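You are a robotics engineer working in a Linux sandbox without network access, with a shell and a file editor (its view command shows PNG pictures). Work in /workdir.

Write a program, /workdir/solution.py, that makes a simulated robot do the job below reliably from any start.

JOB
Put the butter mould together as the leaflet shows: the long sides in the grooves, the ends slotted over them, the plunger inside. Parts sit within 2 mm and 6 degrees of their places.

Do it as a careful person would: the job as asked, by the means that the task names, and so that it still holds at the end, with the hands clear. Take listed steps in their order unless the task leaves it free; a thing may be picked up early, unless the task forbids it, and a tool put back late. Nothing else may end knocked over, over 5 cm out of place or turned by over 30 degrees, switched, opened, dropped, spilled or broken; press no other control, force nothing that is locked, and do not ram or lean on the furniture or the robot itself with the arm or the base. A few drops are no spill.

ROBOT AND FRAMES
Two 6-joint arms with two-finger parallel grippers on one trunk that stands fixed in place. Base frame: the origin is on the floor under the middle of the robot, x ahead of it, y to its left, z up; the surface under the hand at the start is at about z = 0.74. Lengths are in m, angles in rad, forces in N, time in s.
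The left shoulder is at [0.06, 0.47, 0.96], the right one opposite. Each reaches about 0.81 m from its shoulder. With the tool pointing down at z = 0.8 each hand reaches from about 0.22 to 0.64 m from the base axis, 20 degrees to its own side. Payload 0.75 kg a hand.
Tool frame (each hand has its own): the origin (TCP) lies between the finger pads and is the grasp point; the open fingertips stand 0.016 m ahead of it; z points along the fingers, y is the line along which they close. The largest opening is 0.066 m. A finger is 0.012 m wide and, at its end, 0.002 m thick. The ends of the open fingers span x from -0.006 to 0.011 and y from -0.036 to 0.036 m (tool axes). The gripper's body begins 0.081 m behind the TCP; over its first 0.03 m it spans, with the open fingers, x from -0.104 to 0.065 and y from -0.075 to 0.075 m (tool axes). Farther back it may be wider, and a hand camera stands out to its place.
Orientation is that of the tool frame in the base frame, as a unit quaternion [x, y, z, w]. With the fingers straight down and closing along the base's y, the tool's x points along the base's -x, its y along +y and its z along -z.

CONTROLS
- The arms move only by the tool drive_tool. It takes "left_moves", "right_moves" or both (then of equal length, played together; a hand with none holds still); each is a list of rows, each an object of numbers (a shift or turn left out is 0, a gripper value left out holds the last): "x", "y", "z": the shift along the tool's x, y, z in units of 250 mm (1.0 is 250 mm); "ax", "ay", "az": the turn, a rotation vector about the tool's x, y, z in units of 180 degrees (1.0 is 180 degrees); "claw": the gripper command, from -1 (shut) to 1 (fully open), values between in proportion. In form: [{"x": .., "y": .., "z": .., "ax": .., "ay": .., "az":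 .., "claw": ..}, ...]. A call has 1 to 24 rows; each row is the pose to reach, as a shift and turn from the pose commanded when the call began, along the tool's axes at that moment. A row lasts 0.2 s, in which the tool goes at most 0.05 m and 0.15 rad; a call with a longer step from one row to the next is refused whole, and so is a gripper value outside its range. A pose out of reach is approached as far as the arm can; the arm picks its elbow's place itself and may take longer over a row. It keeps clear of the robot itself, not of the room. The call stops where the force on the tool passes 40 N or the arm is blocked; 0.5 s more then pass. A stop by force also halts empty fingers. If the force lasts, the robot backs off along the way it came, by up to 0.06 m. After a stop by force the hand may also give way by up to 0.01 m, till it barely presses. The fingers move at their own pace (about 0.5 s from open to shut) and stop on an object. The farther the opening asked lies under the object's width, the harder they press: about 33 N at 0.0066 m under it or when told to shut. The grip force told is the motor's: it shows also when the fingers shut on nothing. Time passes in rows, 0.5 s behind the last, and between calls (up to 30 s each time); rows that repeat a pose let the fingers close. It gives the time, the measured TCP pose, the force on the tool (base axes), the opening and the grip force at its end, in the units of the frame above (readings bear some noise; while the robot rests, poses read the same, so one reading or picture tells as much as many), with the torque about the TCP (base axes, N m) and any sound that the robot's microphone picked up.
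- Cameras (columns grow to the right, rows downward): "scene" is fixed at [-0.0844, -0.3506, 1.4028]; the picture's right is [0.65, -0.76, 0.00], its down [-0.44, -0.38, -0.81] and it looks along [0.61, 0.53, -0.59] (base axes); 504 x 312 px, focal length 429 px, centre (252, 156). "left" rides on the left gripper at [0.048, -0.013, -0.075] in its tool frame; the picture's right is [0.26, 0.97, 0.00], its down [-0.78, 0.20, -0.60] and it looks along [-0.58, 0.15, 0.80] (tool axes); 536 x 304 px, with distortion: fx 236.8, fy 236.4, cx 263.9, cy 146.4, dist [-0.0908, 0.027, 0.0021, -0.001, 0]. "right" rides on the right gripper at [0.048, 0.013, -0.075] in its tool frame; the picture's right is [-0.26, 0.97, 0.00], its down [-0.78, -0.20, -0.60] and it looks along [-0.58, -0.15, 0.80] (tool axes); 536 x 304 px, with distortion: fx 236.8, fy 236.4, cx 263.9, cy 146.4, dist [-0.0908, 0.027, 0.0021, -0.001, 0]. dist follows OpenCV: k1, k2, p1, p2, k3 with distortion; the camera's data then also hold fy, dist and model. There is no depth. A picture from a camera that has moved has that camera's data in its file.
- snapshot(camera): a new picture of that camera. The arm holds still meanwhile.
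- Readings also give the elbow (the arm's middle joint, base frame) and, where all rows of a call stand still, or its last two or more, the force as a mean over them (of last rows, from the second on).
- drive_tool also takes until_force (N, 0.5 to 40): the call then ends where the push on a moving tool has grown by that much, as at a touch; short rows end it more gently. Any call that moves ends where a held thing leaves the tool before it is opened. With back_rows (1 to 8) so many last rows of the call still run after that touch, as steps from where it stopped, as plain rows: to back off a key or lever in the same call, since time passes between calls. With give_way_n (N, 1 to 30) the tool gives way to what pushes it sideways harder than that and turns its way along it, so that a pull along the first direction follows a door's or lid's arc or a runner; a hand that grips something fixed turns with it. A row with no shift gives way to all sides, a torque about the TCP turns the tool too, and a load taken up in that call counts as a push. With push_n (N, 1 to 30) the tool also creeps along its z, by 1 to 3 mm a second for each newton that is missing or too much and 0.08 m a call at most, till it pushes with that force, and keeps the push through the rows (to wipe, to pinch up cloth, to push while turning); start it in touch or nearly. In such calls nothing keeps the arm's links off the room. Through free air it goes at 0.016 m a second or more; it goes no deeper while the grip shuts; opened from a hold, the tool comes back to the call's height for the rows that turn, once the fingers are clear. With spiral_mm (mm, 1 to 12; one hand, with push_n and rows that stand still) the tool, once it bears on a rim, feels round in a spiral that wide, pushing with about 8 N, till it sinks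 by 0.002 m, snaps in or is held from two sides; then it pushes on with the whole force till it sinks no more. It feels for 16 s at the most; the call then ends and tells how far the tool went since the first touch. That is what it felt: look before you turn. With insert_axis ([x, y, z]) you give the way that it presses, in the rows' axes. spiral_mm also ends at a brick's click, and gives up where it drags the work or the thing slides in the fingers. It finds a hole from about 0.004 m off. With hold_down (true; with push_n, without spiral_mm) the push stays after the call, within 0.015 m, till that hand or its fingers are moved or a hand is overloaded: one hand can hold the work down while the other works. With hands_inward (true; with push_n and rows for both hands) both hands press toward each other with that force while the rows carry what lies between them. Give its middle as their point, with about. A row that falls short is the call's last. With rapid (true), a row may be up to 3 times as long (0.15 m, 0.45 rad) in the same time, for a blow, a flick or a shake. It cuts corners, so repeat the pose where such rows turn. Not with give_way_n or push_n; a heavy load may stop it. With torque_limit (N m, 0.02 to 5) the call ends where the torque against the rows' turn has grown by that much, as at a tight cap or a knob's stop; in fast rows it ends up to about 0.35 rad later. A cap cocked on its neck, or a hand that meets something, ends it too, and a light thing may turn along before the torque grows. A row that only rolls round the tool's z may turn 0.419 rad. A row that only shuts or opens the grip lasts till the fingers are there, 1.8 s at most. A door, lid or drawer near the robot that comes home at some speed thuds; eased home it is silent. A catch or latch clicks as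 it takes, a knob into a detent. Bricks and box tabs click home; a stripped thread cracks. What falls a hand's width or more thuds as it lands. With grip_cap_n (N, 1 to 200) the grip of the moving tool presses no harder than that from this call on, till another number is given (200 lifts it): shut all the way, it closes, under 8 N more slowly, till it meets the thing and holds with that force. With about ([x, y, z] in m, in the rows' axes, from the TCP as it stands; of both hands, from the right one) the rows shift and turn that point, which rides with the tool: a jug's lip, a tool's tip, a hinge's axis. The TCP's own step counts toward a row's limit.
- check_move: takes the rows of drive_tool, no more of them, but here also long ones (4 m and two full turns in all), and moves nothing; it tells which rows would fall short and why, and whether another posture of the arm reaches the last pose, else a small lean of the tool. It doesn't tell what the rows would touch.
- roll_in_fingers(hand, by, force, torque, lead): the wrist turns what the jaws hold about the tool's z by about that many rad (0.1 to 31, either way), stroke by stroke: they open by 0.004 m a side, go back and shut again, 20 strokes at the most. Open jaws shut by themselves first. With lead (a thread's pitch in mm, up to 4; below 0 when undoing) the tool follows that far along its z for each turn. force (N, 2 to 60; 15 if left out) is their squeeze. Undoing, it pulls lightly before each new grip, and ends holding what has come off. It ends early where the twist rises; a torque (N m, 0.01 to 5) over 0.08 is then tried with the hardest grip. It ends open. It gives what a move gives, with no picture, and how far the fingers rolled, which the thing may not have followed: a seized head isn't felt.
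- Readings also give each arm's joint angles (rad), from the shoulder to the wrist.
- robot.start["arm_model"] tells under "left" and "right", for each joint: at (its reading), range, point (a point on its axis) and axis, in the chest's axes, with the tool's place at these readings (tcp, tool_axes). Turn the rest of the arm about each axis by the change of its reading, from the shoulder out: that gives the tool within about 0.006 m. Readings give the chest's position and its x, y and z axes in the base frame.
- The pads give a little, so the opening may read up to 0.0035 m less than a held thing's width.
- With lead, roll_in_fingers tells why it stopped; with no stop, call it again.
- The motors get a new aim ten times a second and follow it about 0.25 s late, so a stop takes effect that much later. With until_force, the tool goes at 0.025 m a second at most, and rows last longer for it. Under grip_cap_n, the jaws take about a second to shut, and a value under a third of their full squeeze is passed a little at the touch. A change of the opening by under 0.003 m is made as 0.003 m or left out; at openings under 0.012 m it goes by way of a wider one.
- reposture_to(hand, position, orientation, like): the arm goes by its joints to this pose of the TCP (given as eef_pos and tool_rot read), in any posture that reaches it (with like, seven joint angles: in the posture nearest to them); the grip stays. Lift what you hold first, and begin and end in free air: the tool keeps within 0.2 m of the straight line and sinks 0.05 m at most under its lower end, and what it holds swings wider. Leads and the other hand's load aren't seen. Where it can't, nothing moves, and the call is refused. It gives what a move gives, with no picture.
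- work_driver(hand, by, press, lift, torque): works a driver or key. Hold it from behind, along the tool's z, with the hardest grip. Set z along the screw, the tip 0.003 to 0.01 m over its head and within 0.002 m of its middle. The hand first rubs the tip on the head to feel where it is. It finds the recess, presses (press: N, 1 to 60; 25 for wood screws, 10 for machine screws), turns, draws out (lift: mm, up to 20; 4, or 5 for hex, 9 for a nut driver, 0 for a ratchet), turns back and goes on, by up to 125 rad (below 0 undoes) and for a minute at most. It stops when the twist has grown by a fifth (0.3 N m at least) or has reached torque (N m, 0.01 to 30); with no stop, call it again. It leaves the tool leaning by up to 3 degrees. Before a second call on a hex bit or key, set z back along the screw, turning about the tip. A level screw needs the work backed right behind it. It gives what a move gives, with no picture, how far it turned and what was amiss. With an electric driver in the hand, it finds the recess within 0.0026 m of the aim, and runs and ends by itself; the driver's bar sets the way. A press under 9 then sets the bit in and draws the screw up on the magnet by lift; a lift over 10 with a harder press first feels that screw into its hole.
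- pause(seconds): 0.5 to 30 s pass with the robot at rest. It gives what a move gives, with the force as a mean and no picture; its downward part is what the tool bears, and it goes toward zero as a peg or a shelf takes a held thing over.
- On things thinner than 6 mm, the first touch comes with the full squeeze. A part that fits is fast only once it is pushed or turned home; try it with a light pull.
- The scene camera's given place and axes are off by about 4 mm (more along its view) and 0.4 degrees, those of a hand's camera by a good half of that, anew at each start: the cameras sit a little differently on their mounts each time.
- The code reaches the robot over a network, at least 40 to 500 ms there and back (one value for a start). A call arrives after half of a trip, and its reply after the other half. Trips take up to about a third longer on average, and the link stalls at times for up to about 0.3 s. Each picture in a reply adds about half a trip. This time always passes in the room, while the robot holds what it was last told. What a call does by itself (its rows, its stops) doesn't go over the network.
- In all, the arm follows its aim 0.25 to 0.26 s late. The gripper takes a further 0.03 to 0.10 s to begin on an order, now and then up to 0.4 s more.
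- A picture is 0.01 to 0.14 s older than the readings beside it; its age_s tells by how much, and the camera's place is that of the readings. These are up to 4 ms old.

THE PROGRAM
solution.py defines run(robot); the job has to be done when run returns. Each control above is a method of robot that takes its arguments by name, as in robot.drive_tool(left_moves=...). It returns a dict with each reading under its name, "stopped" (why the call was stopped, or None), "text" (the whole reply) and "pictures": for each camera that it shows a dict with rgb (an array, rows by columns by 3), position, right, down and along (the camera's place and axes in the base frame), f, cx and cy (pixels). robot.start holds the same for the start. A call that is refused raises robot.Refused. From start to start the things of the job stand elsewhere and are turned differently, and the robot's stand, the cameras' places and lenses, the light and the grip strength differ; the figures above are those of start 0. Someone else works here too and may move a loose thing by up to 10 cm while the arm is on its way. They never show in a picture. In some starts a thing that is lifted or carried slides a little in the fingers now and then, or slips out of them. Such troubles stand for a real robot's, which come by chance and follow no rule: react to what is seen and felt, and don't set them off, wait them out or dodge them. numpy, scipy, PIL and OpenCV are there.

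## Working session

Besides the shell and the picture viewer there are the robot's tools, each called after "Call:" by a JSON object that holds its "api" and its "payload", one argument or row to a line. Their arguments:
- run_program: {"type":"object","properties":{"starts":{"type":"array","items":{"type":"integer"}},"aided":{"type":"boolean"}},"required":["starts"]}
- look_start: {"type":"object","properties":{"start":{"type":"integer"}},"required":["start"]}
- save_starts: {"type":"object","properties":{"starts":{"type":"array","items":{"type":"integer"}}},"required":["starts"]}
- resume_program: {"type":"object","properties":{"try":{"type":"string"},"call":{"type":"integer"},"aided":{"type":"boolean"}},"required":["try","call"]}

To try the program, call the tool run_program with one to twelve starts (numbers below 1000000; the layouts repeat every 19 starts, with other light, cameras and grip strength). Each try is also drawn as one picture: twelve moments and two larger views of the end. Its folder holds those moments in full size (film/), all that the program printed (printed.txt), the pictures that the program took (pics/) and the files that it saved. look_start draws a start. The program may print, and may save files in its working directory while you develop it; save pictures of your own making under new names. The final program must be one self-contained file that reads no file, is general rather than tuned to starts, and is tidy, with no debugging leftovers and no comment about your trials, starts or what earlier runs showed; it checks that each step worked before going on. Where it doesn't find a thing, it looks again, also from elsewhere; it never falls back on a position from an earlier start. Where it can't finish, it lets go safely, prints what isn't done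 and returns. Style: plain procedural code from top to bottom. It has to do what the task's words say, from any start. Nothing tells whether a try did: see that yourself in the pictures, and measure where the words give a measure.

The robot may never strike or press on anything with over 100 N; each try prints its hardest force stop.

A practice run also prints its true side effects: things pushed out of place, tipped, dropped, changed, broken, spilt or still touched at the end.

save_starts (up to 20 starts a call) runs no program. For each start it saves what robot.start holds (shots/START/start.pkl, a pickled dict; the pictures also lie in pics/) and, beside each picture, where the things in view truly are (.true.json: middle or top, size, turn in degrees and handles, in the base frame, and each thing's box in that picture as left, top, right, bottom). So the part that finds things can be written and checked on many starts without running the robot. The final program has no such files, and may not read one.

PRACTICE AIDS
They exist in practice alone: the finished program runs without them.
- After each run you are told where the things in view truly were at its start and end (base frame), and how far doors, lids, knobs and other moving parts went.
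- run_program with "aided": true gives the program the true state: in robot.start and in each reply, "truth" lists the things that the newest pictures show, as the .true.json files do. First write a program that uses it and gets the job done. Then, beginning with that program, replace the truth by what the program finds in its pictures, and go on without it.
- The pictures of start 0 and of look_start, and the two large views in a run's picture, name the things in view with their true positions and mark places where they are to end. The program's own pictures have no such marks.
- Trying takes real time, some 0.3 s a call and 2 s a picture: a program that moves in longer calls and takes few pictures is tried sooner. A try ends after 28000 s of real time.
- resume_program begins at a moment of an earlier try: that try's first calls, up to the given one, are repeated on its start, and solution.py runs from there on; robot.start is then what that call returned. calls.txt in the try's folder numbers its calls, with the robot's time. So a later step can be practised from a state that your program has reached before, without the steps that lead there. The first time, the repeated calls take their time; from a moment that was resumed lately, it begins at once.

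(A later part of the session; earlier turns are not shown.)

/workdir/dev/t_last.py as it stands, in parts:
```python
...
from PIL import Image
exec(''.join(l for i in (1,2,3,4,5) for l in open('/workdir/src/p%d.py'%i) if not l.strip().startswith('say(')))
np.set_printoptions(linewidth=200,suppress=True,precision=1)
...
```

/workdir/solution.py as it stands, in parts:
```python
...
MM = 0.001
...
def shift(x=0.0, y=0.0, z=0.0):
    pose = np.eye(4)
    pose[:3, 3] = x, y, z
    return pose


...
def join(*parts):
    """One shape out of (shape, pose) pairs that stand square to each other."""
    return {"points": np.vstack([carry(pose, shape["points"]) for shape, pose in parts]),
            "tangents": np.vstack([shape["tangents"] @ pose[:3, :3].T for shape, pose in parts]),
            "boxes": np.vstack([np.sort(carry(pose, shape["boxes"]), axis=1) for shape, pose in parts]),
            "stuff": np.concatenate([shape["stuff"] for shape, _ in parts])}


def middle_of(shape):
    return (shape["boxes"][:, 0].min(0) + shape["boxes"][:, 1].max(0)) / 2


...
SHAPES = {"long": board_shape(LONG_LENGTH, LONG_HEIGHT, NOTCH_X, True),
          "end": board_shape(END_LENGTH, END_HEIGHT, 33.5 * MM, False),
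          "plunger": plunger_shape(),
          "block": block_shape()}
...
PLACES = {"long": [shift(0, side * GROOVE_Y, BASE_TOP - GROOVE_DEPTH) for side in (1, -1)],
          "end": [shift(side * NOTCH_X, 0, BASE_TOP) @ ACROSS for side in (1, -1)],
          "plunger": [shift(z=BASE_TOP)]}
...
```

View /workdir/runs/071_start612/film.png

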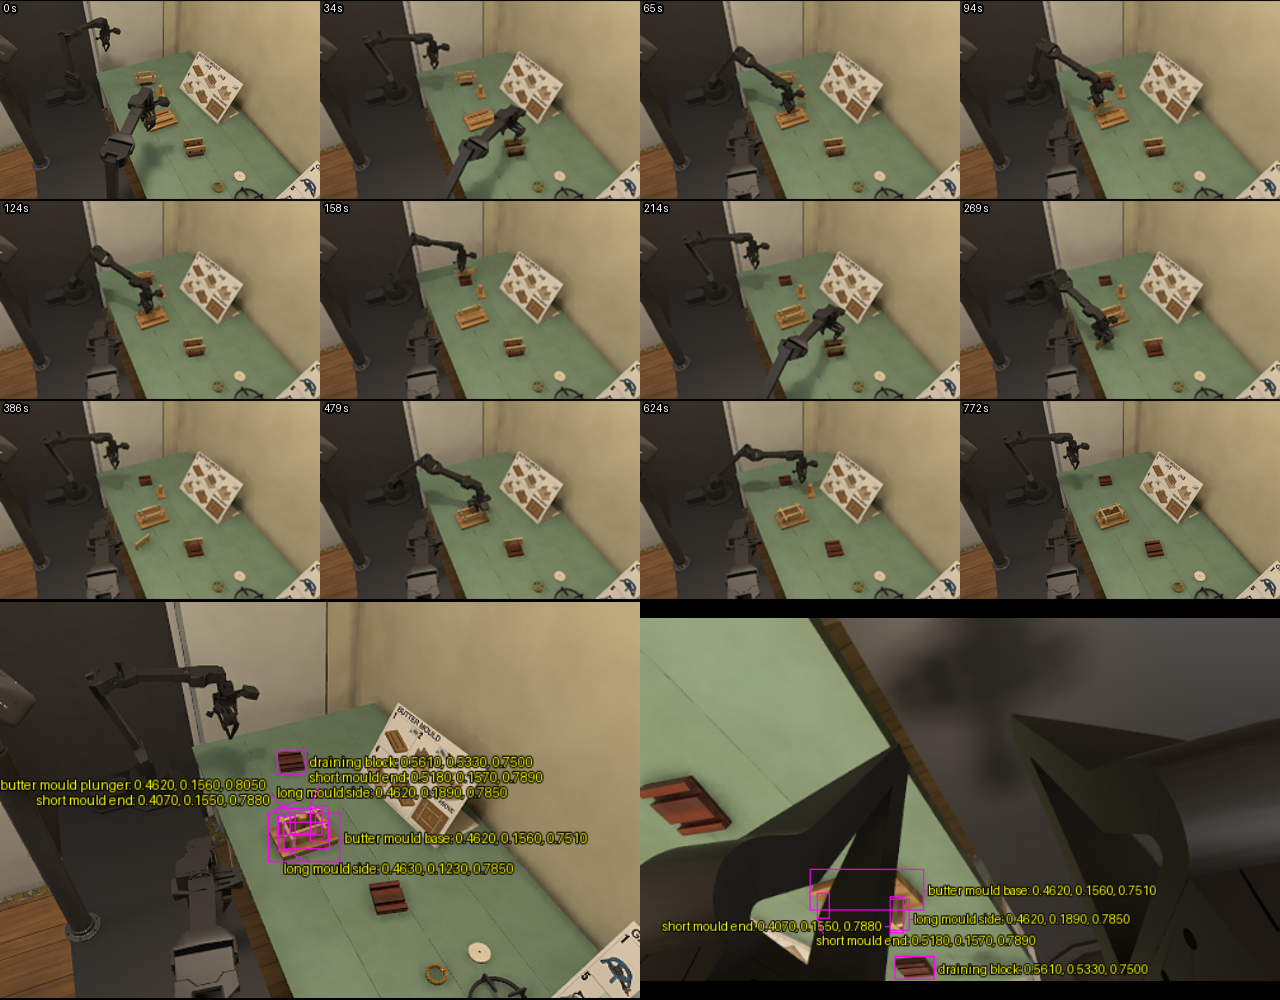

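View /workdir/runs/071_start614/film.png

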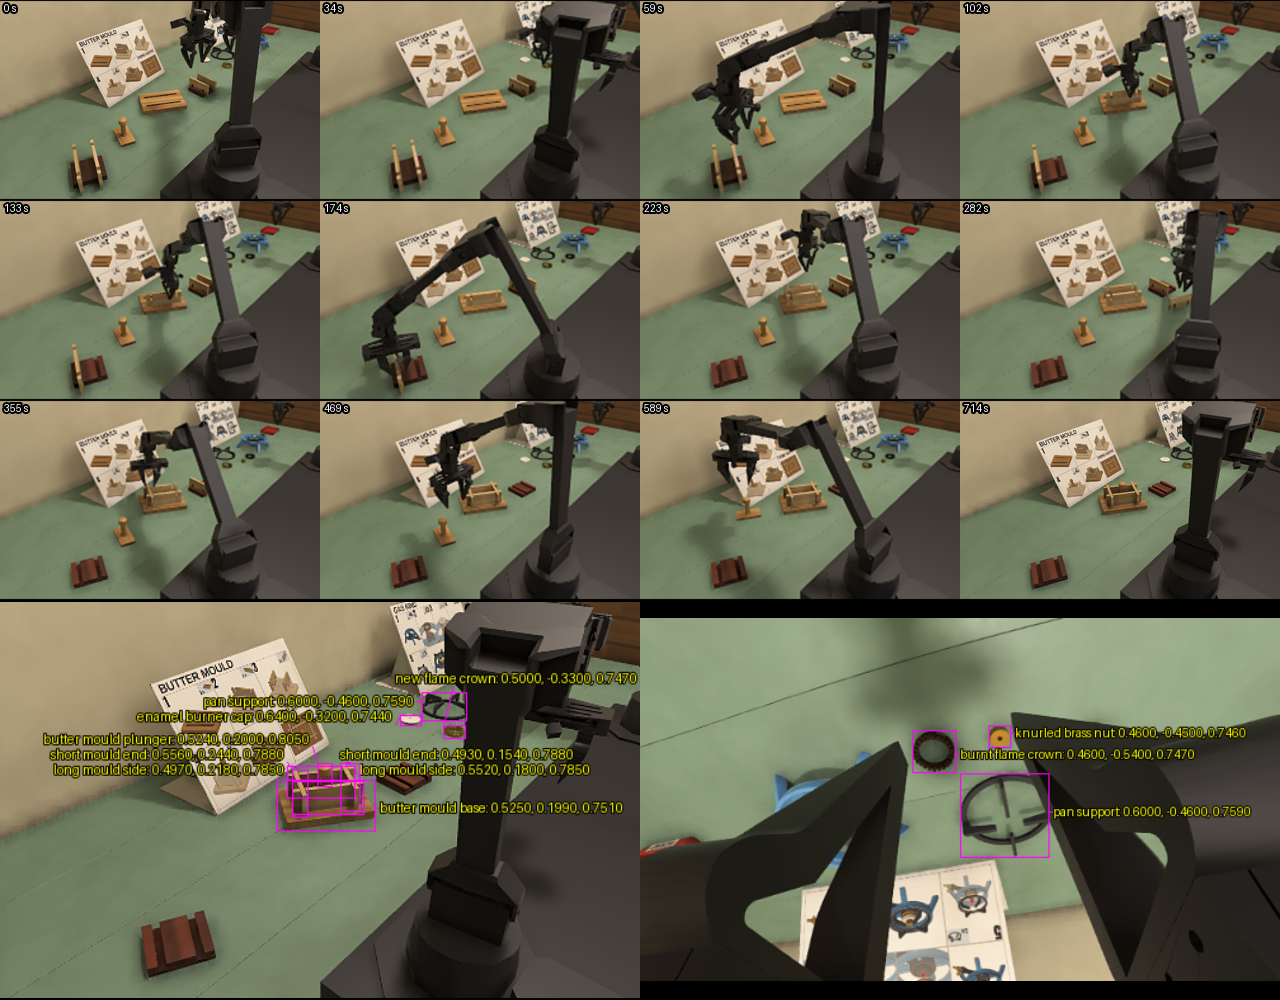

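```bash
cd /workdir && ls shots/500/pics | head; head -c 900 shots/500/pics/000_scene.true.json; echo; cat dev/sum.py | head -40; ls dev/*.py | tr '\n' ' '; for s in 613 621 623 615 620; do tail -n 4 runs/071_start$s/calls.txt | tr '\n' ';'; echo; done; grep -n "truth" dev/*.py | head -20
```

```text
000_left.json
000_left.png
000_left.true.json
000_right.json
000_right.png
000_right.true.json
000_scene.json
000_scene.png
000_scene.true.json
{"time_s": 0.0, "things": [{"name": "butter mould base", "centre": [0.525, 0.199, 0.751], "size": [0.19, 0.135, 0.022], "yaw": -125.0, "tilt": 0, "foot_top_z": [0.74, 0.762], "box": [254, 139, 333, 179]}, {"name": "long mould side", "centre": [0.45, 0.672, 0.778], "size": [0.15, 0.01, 0.06], "yaw": -27.0, "tilt": 0, "foot_top_z": [0.748, 0.808], "box": [140, 220, 151, 301]}, {"name": "short mould end", "centre": [0.459, 0.014, 0.774], "size": [0.112, 0.01, 0.053], "yaw": -7.0, "tilt": 0, "foot_top_z": [0.748, 0.801], "box": [340, 119, 374, 154]}, {"name": "long mould side", "centre": [0.424, 0.622, 0.778], "size": [0.15, 0.01, 0.06], "yaw": -27.0, "tilt": 0, "foot_top_z": [0.748, 0.808], "box": [168, 216, 182, 295]}, {"name": "short mould end", "centre": [0.453, -0.041, 0.774], "size": [0.112, 0.01, 0.053], "yaw": -7.0, "tilt": 0, "foot_top_z": [0.748, 0.801], "box": [355, 113, 388, 147]
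"sum.py runprefix : one block per try"
import sys,glob,re
for d in sorted(glob.glob('/workdir/runs/%s_start*'%sys.argv[1]),key=lambda d:int(d.split('start')[1])):
    L=open(d+'/dbg.txt').read().splitlines();out=[];last={}
    for l in L:
        w=l.split()
        if w[2]=='SEAT': out.append(w[3][0]+w[-1])
        if w[2] in('TROUBLE','STOP','NOTE'): out.append('<%s %s>'%(w[0],' '.join(w[3:])[:70]))
        if 'SLID' in l: out.append('s%s'%w[1])
        if w[2]=='INSPECT': m=re.findall(r'\[(.*?)\]',l); v=[float(x) for x in m[0].split()]; last[' '.join(l.split('INSPECT')[1].split('[')[0].split())]=v
    err=[l for l in open(d+'/printed.txt').read().splitlines() if 'Error' in l]
    print(d.split('/')[-1],L[-1].split()[0],' '.join(out),'|',' '.join('%s(%.1f,%.1f)'%(k[0],v[0],v[1]) for k,v in last.items()),err[-1:] or '')
dev/an1.py dev/an2.py dev/an3.py dev/cal0.py dev/cal1.py dev/col.py dev/dbg.py dev/drops.py dev/drops2.py dev/e1.py dev/e2.py dev/e3.py dev/e4.py dev/e5.py dev/e6.py dev/e7.py dev/e8.py dev/e9.py dev/ed.py dev/edit_044.py dev/final_040.py dev/final_056.py dev/final_060.py dev/final_063.py dev/final_071.py dev/fing.py dev/fing2.py dev/geo.py dev/knob.py dev/knob2.py dev/layouts.py dev/mk2.py dev/mk_astray.py dev/none.py dev/ov.py dev/ovm.py dev/ovm2.py dev/p2x.py dev/pm.py dev/poses.py dev/probe_lib.py dev/r.py dev/r2.py dev/r3.py dev/r4.py dev/r5.py dev/r6.py dev/r7.py dev/r8.py dev/r8a.py dev/r8b.py dev/r9.py dev/sh2.py dev/sheet.py dev/style.py dev/sum.py dev/t1.py dev/t_astray.py dev/t_bias.py dev/t_bias2.py dev/t_bias3.py dev/t_bias4.py dev/t_bias5.py dev/t_bundle.py dev/t_cand.py dev/t_cand2.py dev/t_col.py dev/t_col2.py dev/t_down.py dev/t_end.py dev/t_expo.py dev/t_fin.py dev/t_fin2.py dev/t_fit.py dev/t_gain.py dev/t_hold.py dev/t_insp.py dev/t_insp0.py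 dev/t_insp2.py dev/t_junk.py dev/t_lag.py dev/t_last.py dev/t_lean.py dev/t_long.py dev/t_ls.py dev/t_mount.py dev/t_mz.py dev/t_mz2.py dev/t_ncc.py dev/t_plan.py dev/t_plan2.py dev/t_plan3.py dev/t_plan4.py dev/t_plan5.py dev/t_plate.py dev/t_plg.py dev/t_q.py dev/t_rank.py dev/t_ref.py dev/t_rel.py dev/t_rel2.py dev/t_rel3.py dev/t_rel4.py dev/t_rel5.py dev/t_round.py dev/t_scene.py dev/t_scene2.py dev/t_show.py dev/t_slide.py dev/t_spot.py dev/t_spot2.py dev/t_surv2.py dev/t_surv3.py dev/t_surv4.py dev/t_swing.py dev/t_tip.py dev/t_track.py dev/t_truth.py dev/t_zoom.py dev/v0.py dev/x1.py dev/x2.py dev/z.py 287 505.0 s drive_tool;288 505.1 s snapshot;289 511.6 s drive_tool;290 512.5 s reposture_to;
277 452.3 s drive_tool;278 452.3 s snapshot;279 458.4 s drive_tool;280 459.1 s reposture_to;
468 951.8 s drive_tool;469 951.9 s snapshot;470 957.0 s drive_tool;471 957.8 s reposture_to;
325 542.9 s drive_tool;326 543.0 s snapshot;327 549.1 s drive_tool;328 549.9 s reposture_to;
305 601.3 s drive_tool;306 601.7 s snapshot;307 608.2 s drive_tool;308 609.2 s reposture_to;
dev/an1.py:6:b=[t for t in st['truth'] if 'base' in t['name']][0]
dev/dbg.py:24:                DBG["n"] += 1; DBG["truth"] = o.get("truth")
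dev/dbg.py:31:    DBG["log"].append({"n": DBG["n"], "call": DBG["calls"], "picture": picture, "fits": [], "truth": DBG.get("truth")}); DBG["view"] = v
dev/dbg.py:55:    say("part", name, "SLID(%.2f/%.0f)" % (stay["even"], stay["support"]) if f["slid"] else "ok", "e%.2f s%.0f" % (f["even"], f["support"]), "moved", fmt(inv(g) @ f["pose"]), truth_error(cell, name))
dev/dbg.py:58:def truth_error(cell, name):
dev/dbg.py:59:    kind = cell["things"][name]["kind"]; T = DBG.get("truth") or []
dev/dbg.py:65:def truth_on_base(cell, name, place):
dev/dbg.py:66:    kind = cell["things"][name]["kind"]; T = DBG.get("truth") or []
dev/dbg.py:75:def truth_list(kind):
dev/dbg.py:76:    T = DBG.get("truth") or []
dev/dbg.py:85:    say("SEARCH", name, "hint" * len(hints), ok and "e%.2f s%.0f %s" % (E["fits"][0]["fit"]["even"], E["fits"][0]["fit"]["support"], fmt(pose)), ok and truth_error(cell, name), "" if ok else truth_list(th["kind"]), "%.0fs" % (time.process_time() - t))
dev/e7.py:6:    for t in robot.snapshot(camera="left")["truth"]:
dev/edit_044.py:157:    say("SEARCH", name, "hint" * len(hints), ok and "e%.2f s%.0f %s" % (E["fits"][0]["fit"]["even"], E["fits"][0]["fit"]["support"], fmt(pose)), ok and truth_error(cell, name), "" if ok else truth_list(th["kind"]), "%.0fs" % (time.process_time() - t))
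dev/mk2.py:7:            a=e['astray']; T=e['truth']
dev/mk2.py:8:            D.append(dict(run=f.split('/')[1],n=e['n'],picture=p,fingers=e['fingers'],truth=T,name=a['name'],camera=a['camera'],things=a['things'],hints=a['hints'],point=a['point']))
dev/mk_astray.py:8:            if k<=14: out.append(dict(run=r.split('/')[1],n=e['n'],picture=e['picture'],fingers=e['fingers'],truth=e['truth'],**e['astray']))
dev/mk_astray.py:10:pickle.dump(out,open('dev/astray.pkl','wb')); print(len(out)); print(out[0].keys()); print(out[0]['truth'])
dev/probe_lib.py:25:def things(robot,name): return [t for t in robot.start['truth'] if name in t['name']]
dev/r8.py:7:        T = robot.snapshot(camera="scene")["truth"]
dev/r8a.py:7:        T = robot.snapshot(camera="scene")["truth"]
```

```bash
cd /workdir && timeout 550 python dev/t_last.py 071 > dev/last071.txt; cat > dev/t_joint.py <<'E'
"joint check: picture offsets (error sd s) against the rounded true positions"
import re, numpy as np
from scipy.stats import norm as G
exec(''.join(l for i in (1,2) for l in open('/workdir/src/p%d.py'%i) if not l.strip().startswith('say(')))
nominal=[(p@shift(*middle_of(SHAPES[k])))[:2,3]/MM for k in ("long","end","plunger") for p in PLACES[k]]
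print(np.round(nominal,1).tolist())
pic={int(l.split()[0]):np.array([x.split() for x in re.findall(r'\[(.*?)\]',l)],float) for l in open('dev/last071.txt')}
rng=np.random.default_rng(0); N=60000; U=lambda *sh: rng.uniform(-.5,.5,sh)
rows=[np.array(l.replace('|',' ').split(),float) for l in open('dev/end071.txt')]; E={}
for v in rows:
    s=int(v[0]); b=v[1:3]+U(N,2); yaw=np.radians(v[3]+U(N)); c,sn=np.cos(yaw),np.sin(yaw); D=[]
    for p in v[4:].reshape(5,4):
        d=p[:2]+U(N,2)-b; d=np.stack([d[:,0]*c+d[:,1]*sn,-d[:,0]*sn+d[:,1]*c],1)
        i=int(np.argmin([np.linalg.norm(d.mean(0)-n) for n in nominal])); D.append((d-nominal[i],pic[s][i]))
    E[s]=(sum(((d-m)**2).sum(1) for d,m in D),np.max([np.hypot(*d.T) for d,m in D],0))
for sd in (.2,.3,.4,.5,.7,1.):
    print('sd %.1f loglik %.1f'%(sd,sum(np.log(np.mean(np.exp(-q/2/sd**2))/sd**10) for q,w in E.values())))
for sd in (.3,.5):
    print('sd',sd,' '.join('%d: %.1f (over 2: %.0f%%)'%(s,np.average(w,weights=np.exp(-q/2/sd**2)),100*np.average(w>2,weights=np.exp(-q/2/sd**2))) for s,(q,w) in E.items()))
E
python dev/t_joint.py; cmp solution.py dev/final_071.py && cmp solution.py runs/071_start623/solution.py && echo same
```

```text
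sameTraceback (most recent call last):
  File "/workdir/dev/t_joint.py", line 5, in <module>
    nominal=[(p@shift(*middle_of(SHAPES[k])))[:2,3]/MM for k in ("long","end","plunger") for p in PLACES[k]]
                                                                                                  ^^^^^^
NameError: name 'PLACES' is not defined. Did you mean: 'PLATE'?
```

```bash
cd /workdir && grep -n "#" solution.py | cut -c1-170; grep -n -i -E "open\(|truth|pickle|say\(|print\(|start [0-9]|trial|debug" solution.py | cut -c1-170; sed -n 1,22p solution.py; sed -n '/^def persist/,$p' solution.py
```

```text
21:# ---------------------------------------------------------------- poses
80:# ---------------------------------------------------------------- shapes of the things
183:# The plunger's knob, a short cylinder with a domed top, as points on its surface.
188:# One finger as convex hulls in the tool frame, y counted outward from its pad.
220:# ---------------------------------------------------------------- pictures
356:# ---------------------------------------------------------------- fitting a shape's edges
358:# How light, warmth and yellowness change across an edge from one stuff to another.
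408:    # Glare takes the colour out of an edge, so any change counts there.
415:    # The place itself comes from linear light, in which blur doesn't shift an edge.
455:# ---------------------------------------------------------------- finding a shape by its colours
532:# ---------------------------------------------------------------- finding a shape by its edges, where colour fails
567:# ---------------------------------------------------------------- the arms
574:# What an arm's readings are off by: each joint's fixed offset, each joint's play (which changes with the posture),
575:# and the camera's mount. The last six belong to the thing that the arm is measuring itself against.
759:# ---------------------------------------------------------------- what is where
862:# ---------------------------------------------------------------- looking
1170:# ---------------------------------------------------------------- choosing a grip
1174:# What the fingers span when they take a part from its top, and from its side.
1176:# Where the base or a draining block is held to draw it: middle, width and gripping height of the strip between a
1177:# groove and the outer side, or of the long side that stands in that groove.
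1262:# ---------------------------------------------------------------- handling the things
1585:# ---------------------------------------------------------------- putting the mould together
1590:# How far above its place a part meets what it goes into, and below which height it is caught in there.
1593:# Between which heights an end's notches and the long sides' notches run into each other.
1595:# How far a part may be out of line before it is lowered: along it, across it, and turned.
1598:# Between which heights a part is measured again on its way down: an end just before its notches engage.
1602:# The aim for one attempt after the other: along the part, outward from the shoulder, and across it. A long side
1603:# that rests on its groove's far end tips and so shows it; one that doesn't tip is aimed farther out.
1608:# From which sides the mould is inspected, at first and on a second look; the first two views that show it count.
1610:# How much farther ahead than they are an inspection sees the parts.
1612:# A spot on the table that both hands reach.
1614:# How far ahead the base is well clear of the table's edge, and how far to the left a part is out of its way.
2015:            print("Trouble:", trouble)
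2044:        print("The mould is together.")
2046:        print("Not done. Still to be put in:", ", ".join(kind for kind, _ in empty_places(cell)))
2048:        print("Not done: the parts are in, but may be more than 2 mm from their places.")
"""Puts the butter mould together: long sides, ends, plunger.

The parts are found by colour and then measured by fitting their edges in the hand cameras' pictures. The same
measurements calibrate the arms. The left hand does all the fitting; what it can't reach is brought to it first.
Poses are 4x4 matrices in the robot's base frame. A part's frame has its origin in the middle of its underside,
x along its length and z up.
"""
from itertools import combinations, product

import cv2
import numpy as np
from numpy.linalg import inv, norm
from scipy.spatial import cKDTree
from scipy.spatial.transform import Rotation

MM = 0.001
DEG = np.pi / 180
TABLE_Z = 0.74


# ---------------------------------------------------------------- poses

def persist(cell, step, attempts):
    """Does the step; after any trouble, recovers and tries again, afresh if the trouble is the same as before.
    Tells whether it got through."""
    troubles = []
    for _ in range(attempts):
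        try:
            if troubles:
                recover(cell)
            if len(troubles) > 1 and troubles[-1] == troubles[-2]:
                start_afresh(cell)
            step(cell)
            return True
        except Exception as trouble:
            print("Trouble:", trouble)
            troubles.append(str(trouble))
    return False


def first_look(cell):
    """Finds the things from afar, and makes sure of each from close by."""
    names = ["end rack", "long rack", "plunger", "base"]
    survey(cell, names)
    for name in names:
        pose = cell["things"][name]["pose"]
        if pose is not None and look_for(cell, nearest_arm(cell, pose[:3, 3]), name) is None:
            forget(cell, name)
    for name in reversed(names):
        locate(cell, name)


def withdraw(cell):
    free_hands(cell)
    for arm in cell["arms"].values():
        park(arm)


def run(robot):
    cell = {"robot": robot, "things": make_things(), "arms": {hand: make_arm(robot, hand) for hand in SHOULDER}}
    persist(cell, first_look, 2)
    done = persist(cell, assemble, 20)
    persist(cell, withdraw, 3)
    if done:
        print("The mould is together.")
    elif empty_places(cell):
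        print("Not done. Still to be put in:", ", ".join(kind for kind, _ in empty_places(cell)))
    else:
        print("Not done: the parts are in, but may be more than 2 mm from their places.")
```

```bash
cd /workdir && sed -i "s/for i in (1,2) for l/for i in (1,2,3,4,5) for l/" dev/t_joint.py && python dev/t_joint.py
```

```text
[[0.0, 33.1], [0.0, -33.1], [55.0, -0.0], [-55.0, -0.0], [0.0, 0.0]]
sd 0.2 loglik 19.7
sd 0.3 loglik 24.7
sd 0.4 loglik 21.1
sd 0.5 loglik 15.0
sd 0.7 loglik -0.7
sd 1.0 loglik -25.3
sd 0.3 612: 0.8 (over 2: 0%) 613: 1.2 (over 2: 0%) 614: 0.9 (over 2: 0%) 615: 1.1 (over 2: 0%) 616: 1.0 (over 2: 0%) 617: 1.2 (over 2: 0%) 618: 1.1 (over 2: 0%) 619: 0.8 (over 2: 0%) 620: 1.1 (over 2: 0%) 621: 1.2 (over 2: 0%) 622: 1.3 (over 2: 0%) 623: 1.2 (over 2: 0%)
sd 0.5 612: 0.9 (over 2: 0%) 613: 1.5 (over 2: 4%) 614: 1.1 (over 2: 0%) 615: 1.3 (over 2: 1%) 616: 1.1 (over 2: 0%) 617: 1.2 (over 2: 0%) 618: 1.2 (over 2: 0%) 619: 0.9 (over 2: 0%) 620: 1.3 (over 2: 1%) 621: 1.4 (over 2: 2%) 622: 1.4 (over 2: 0%) 623: 1.3 (over 2: 0%)
```

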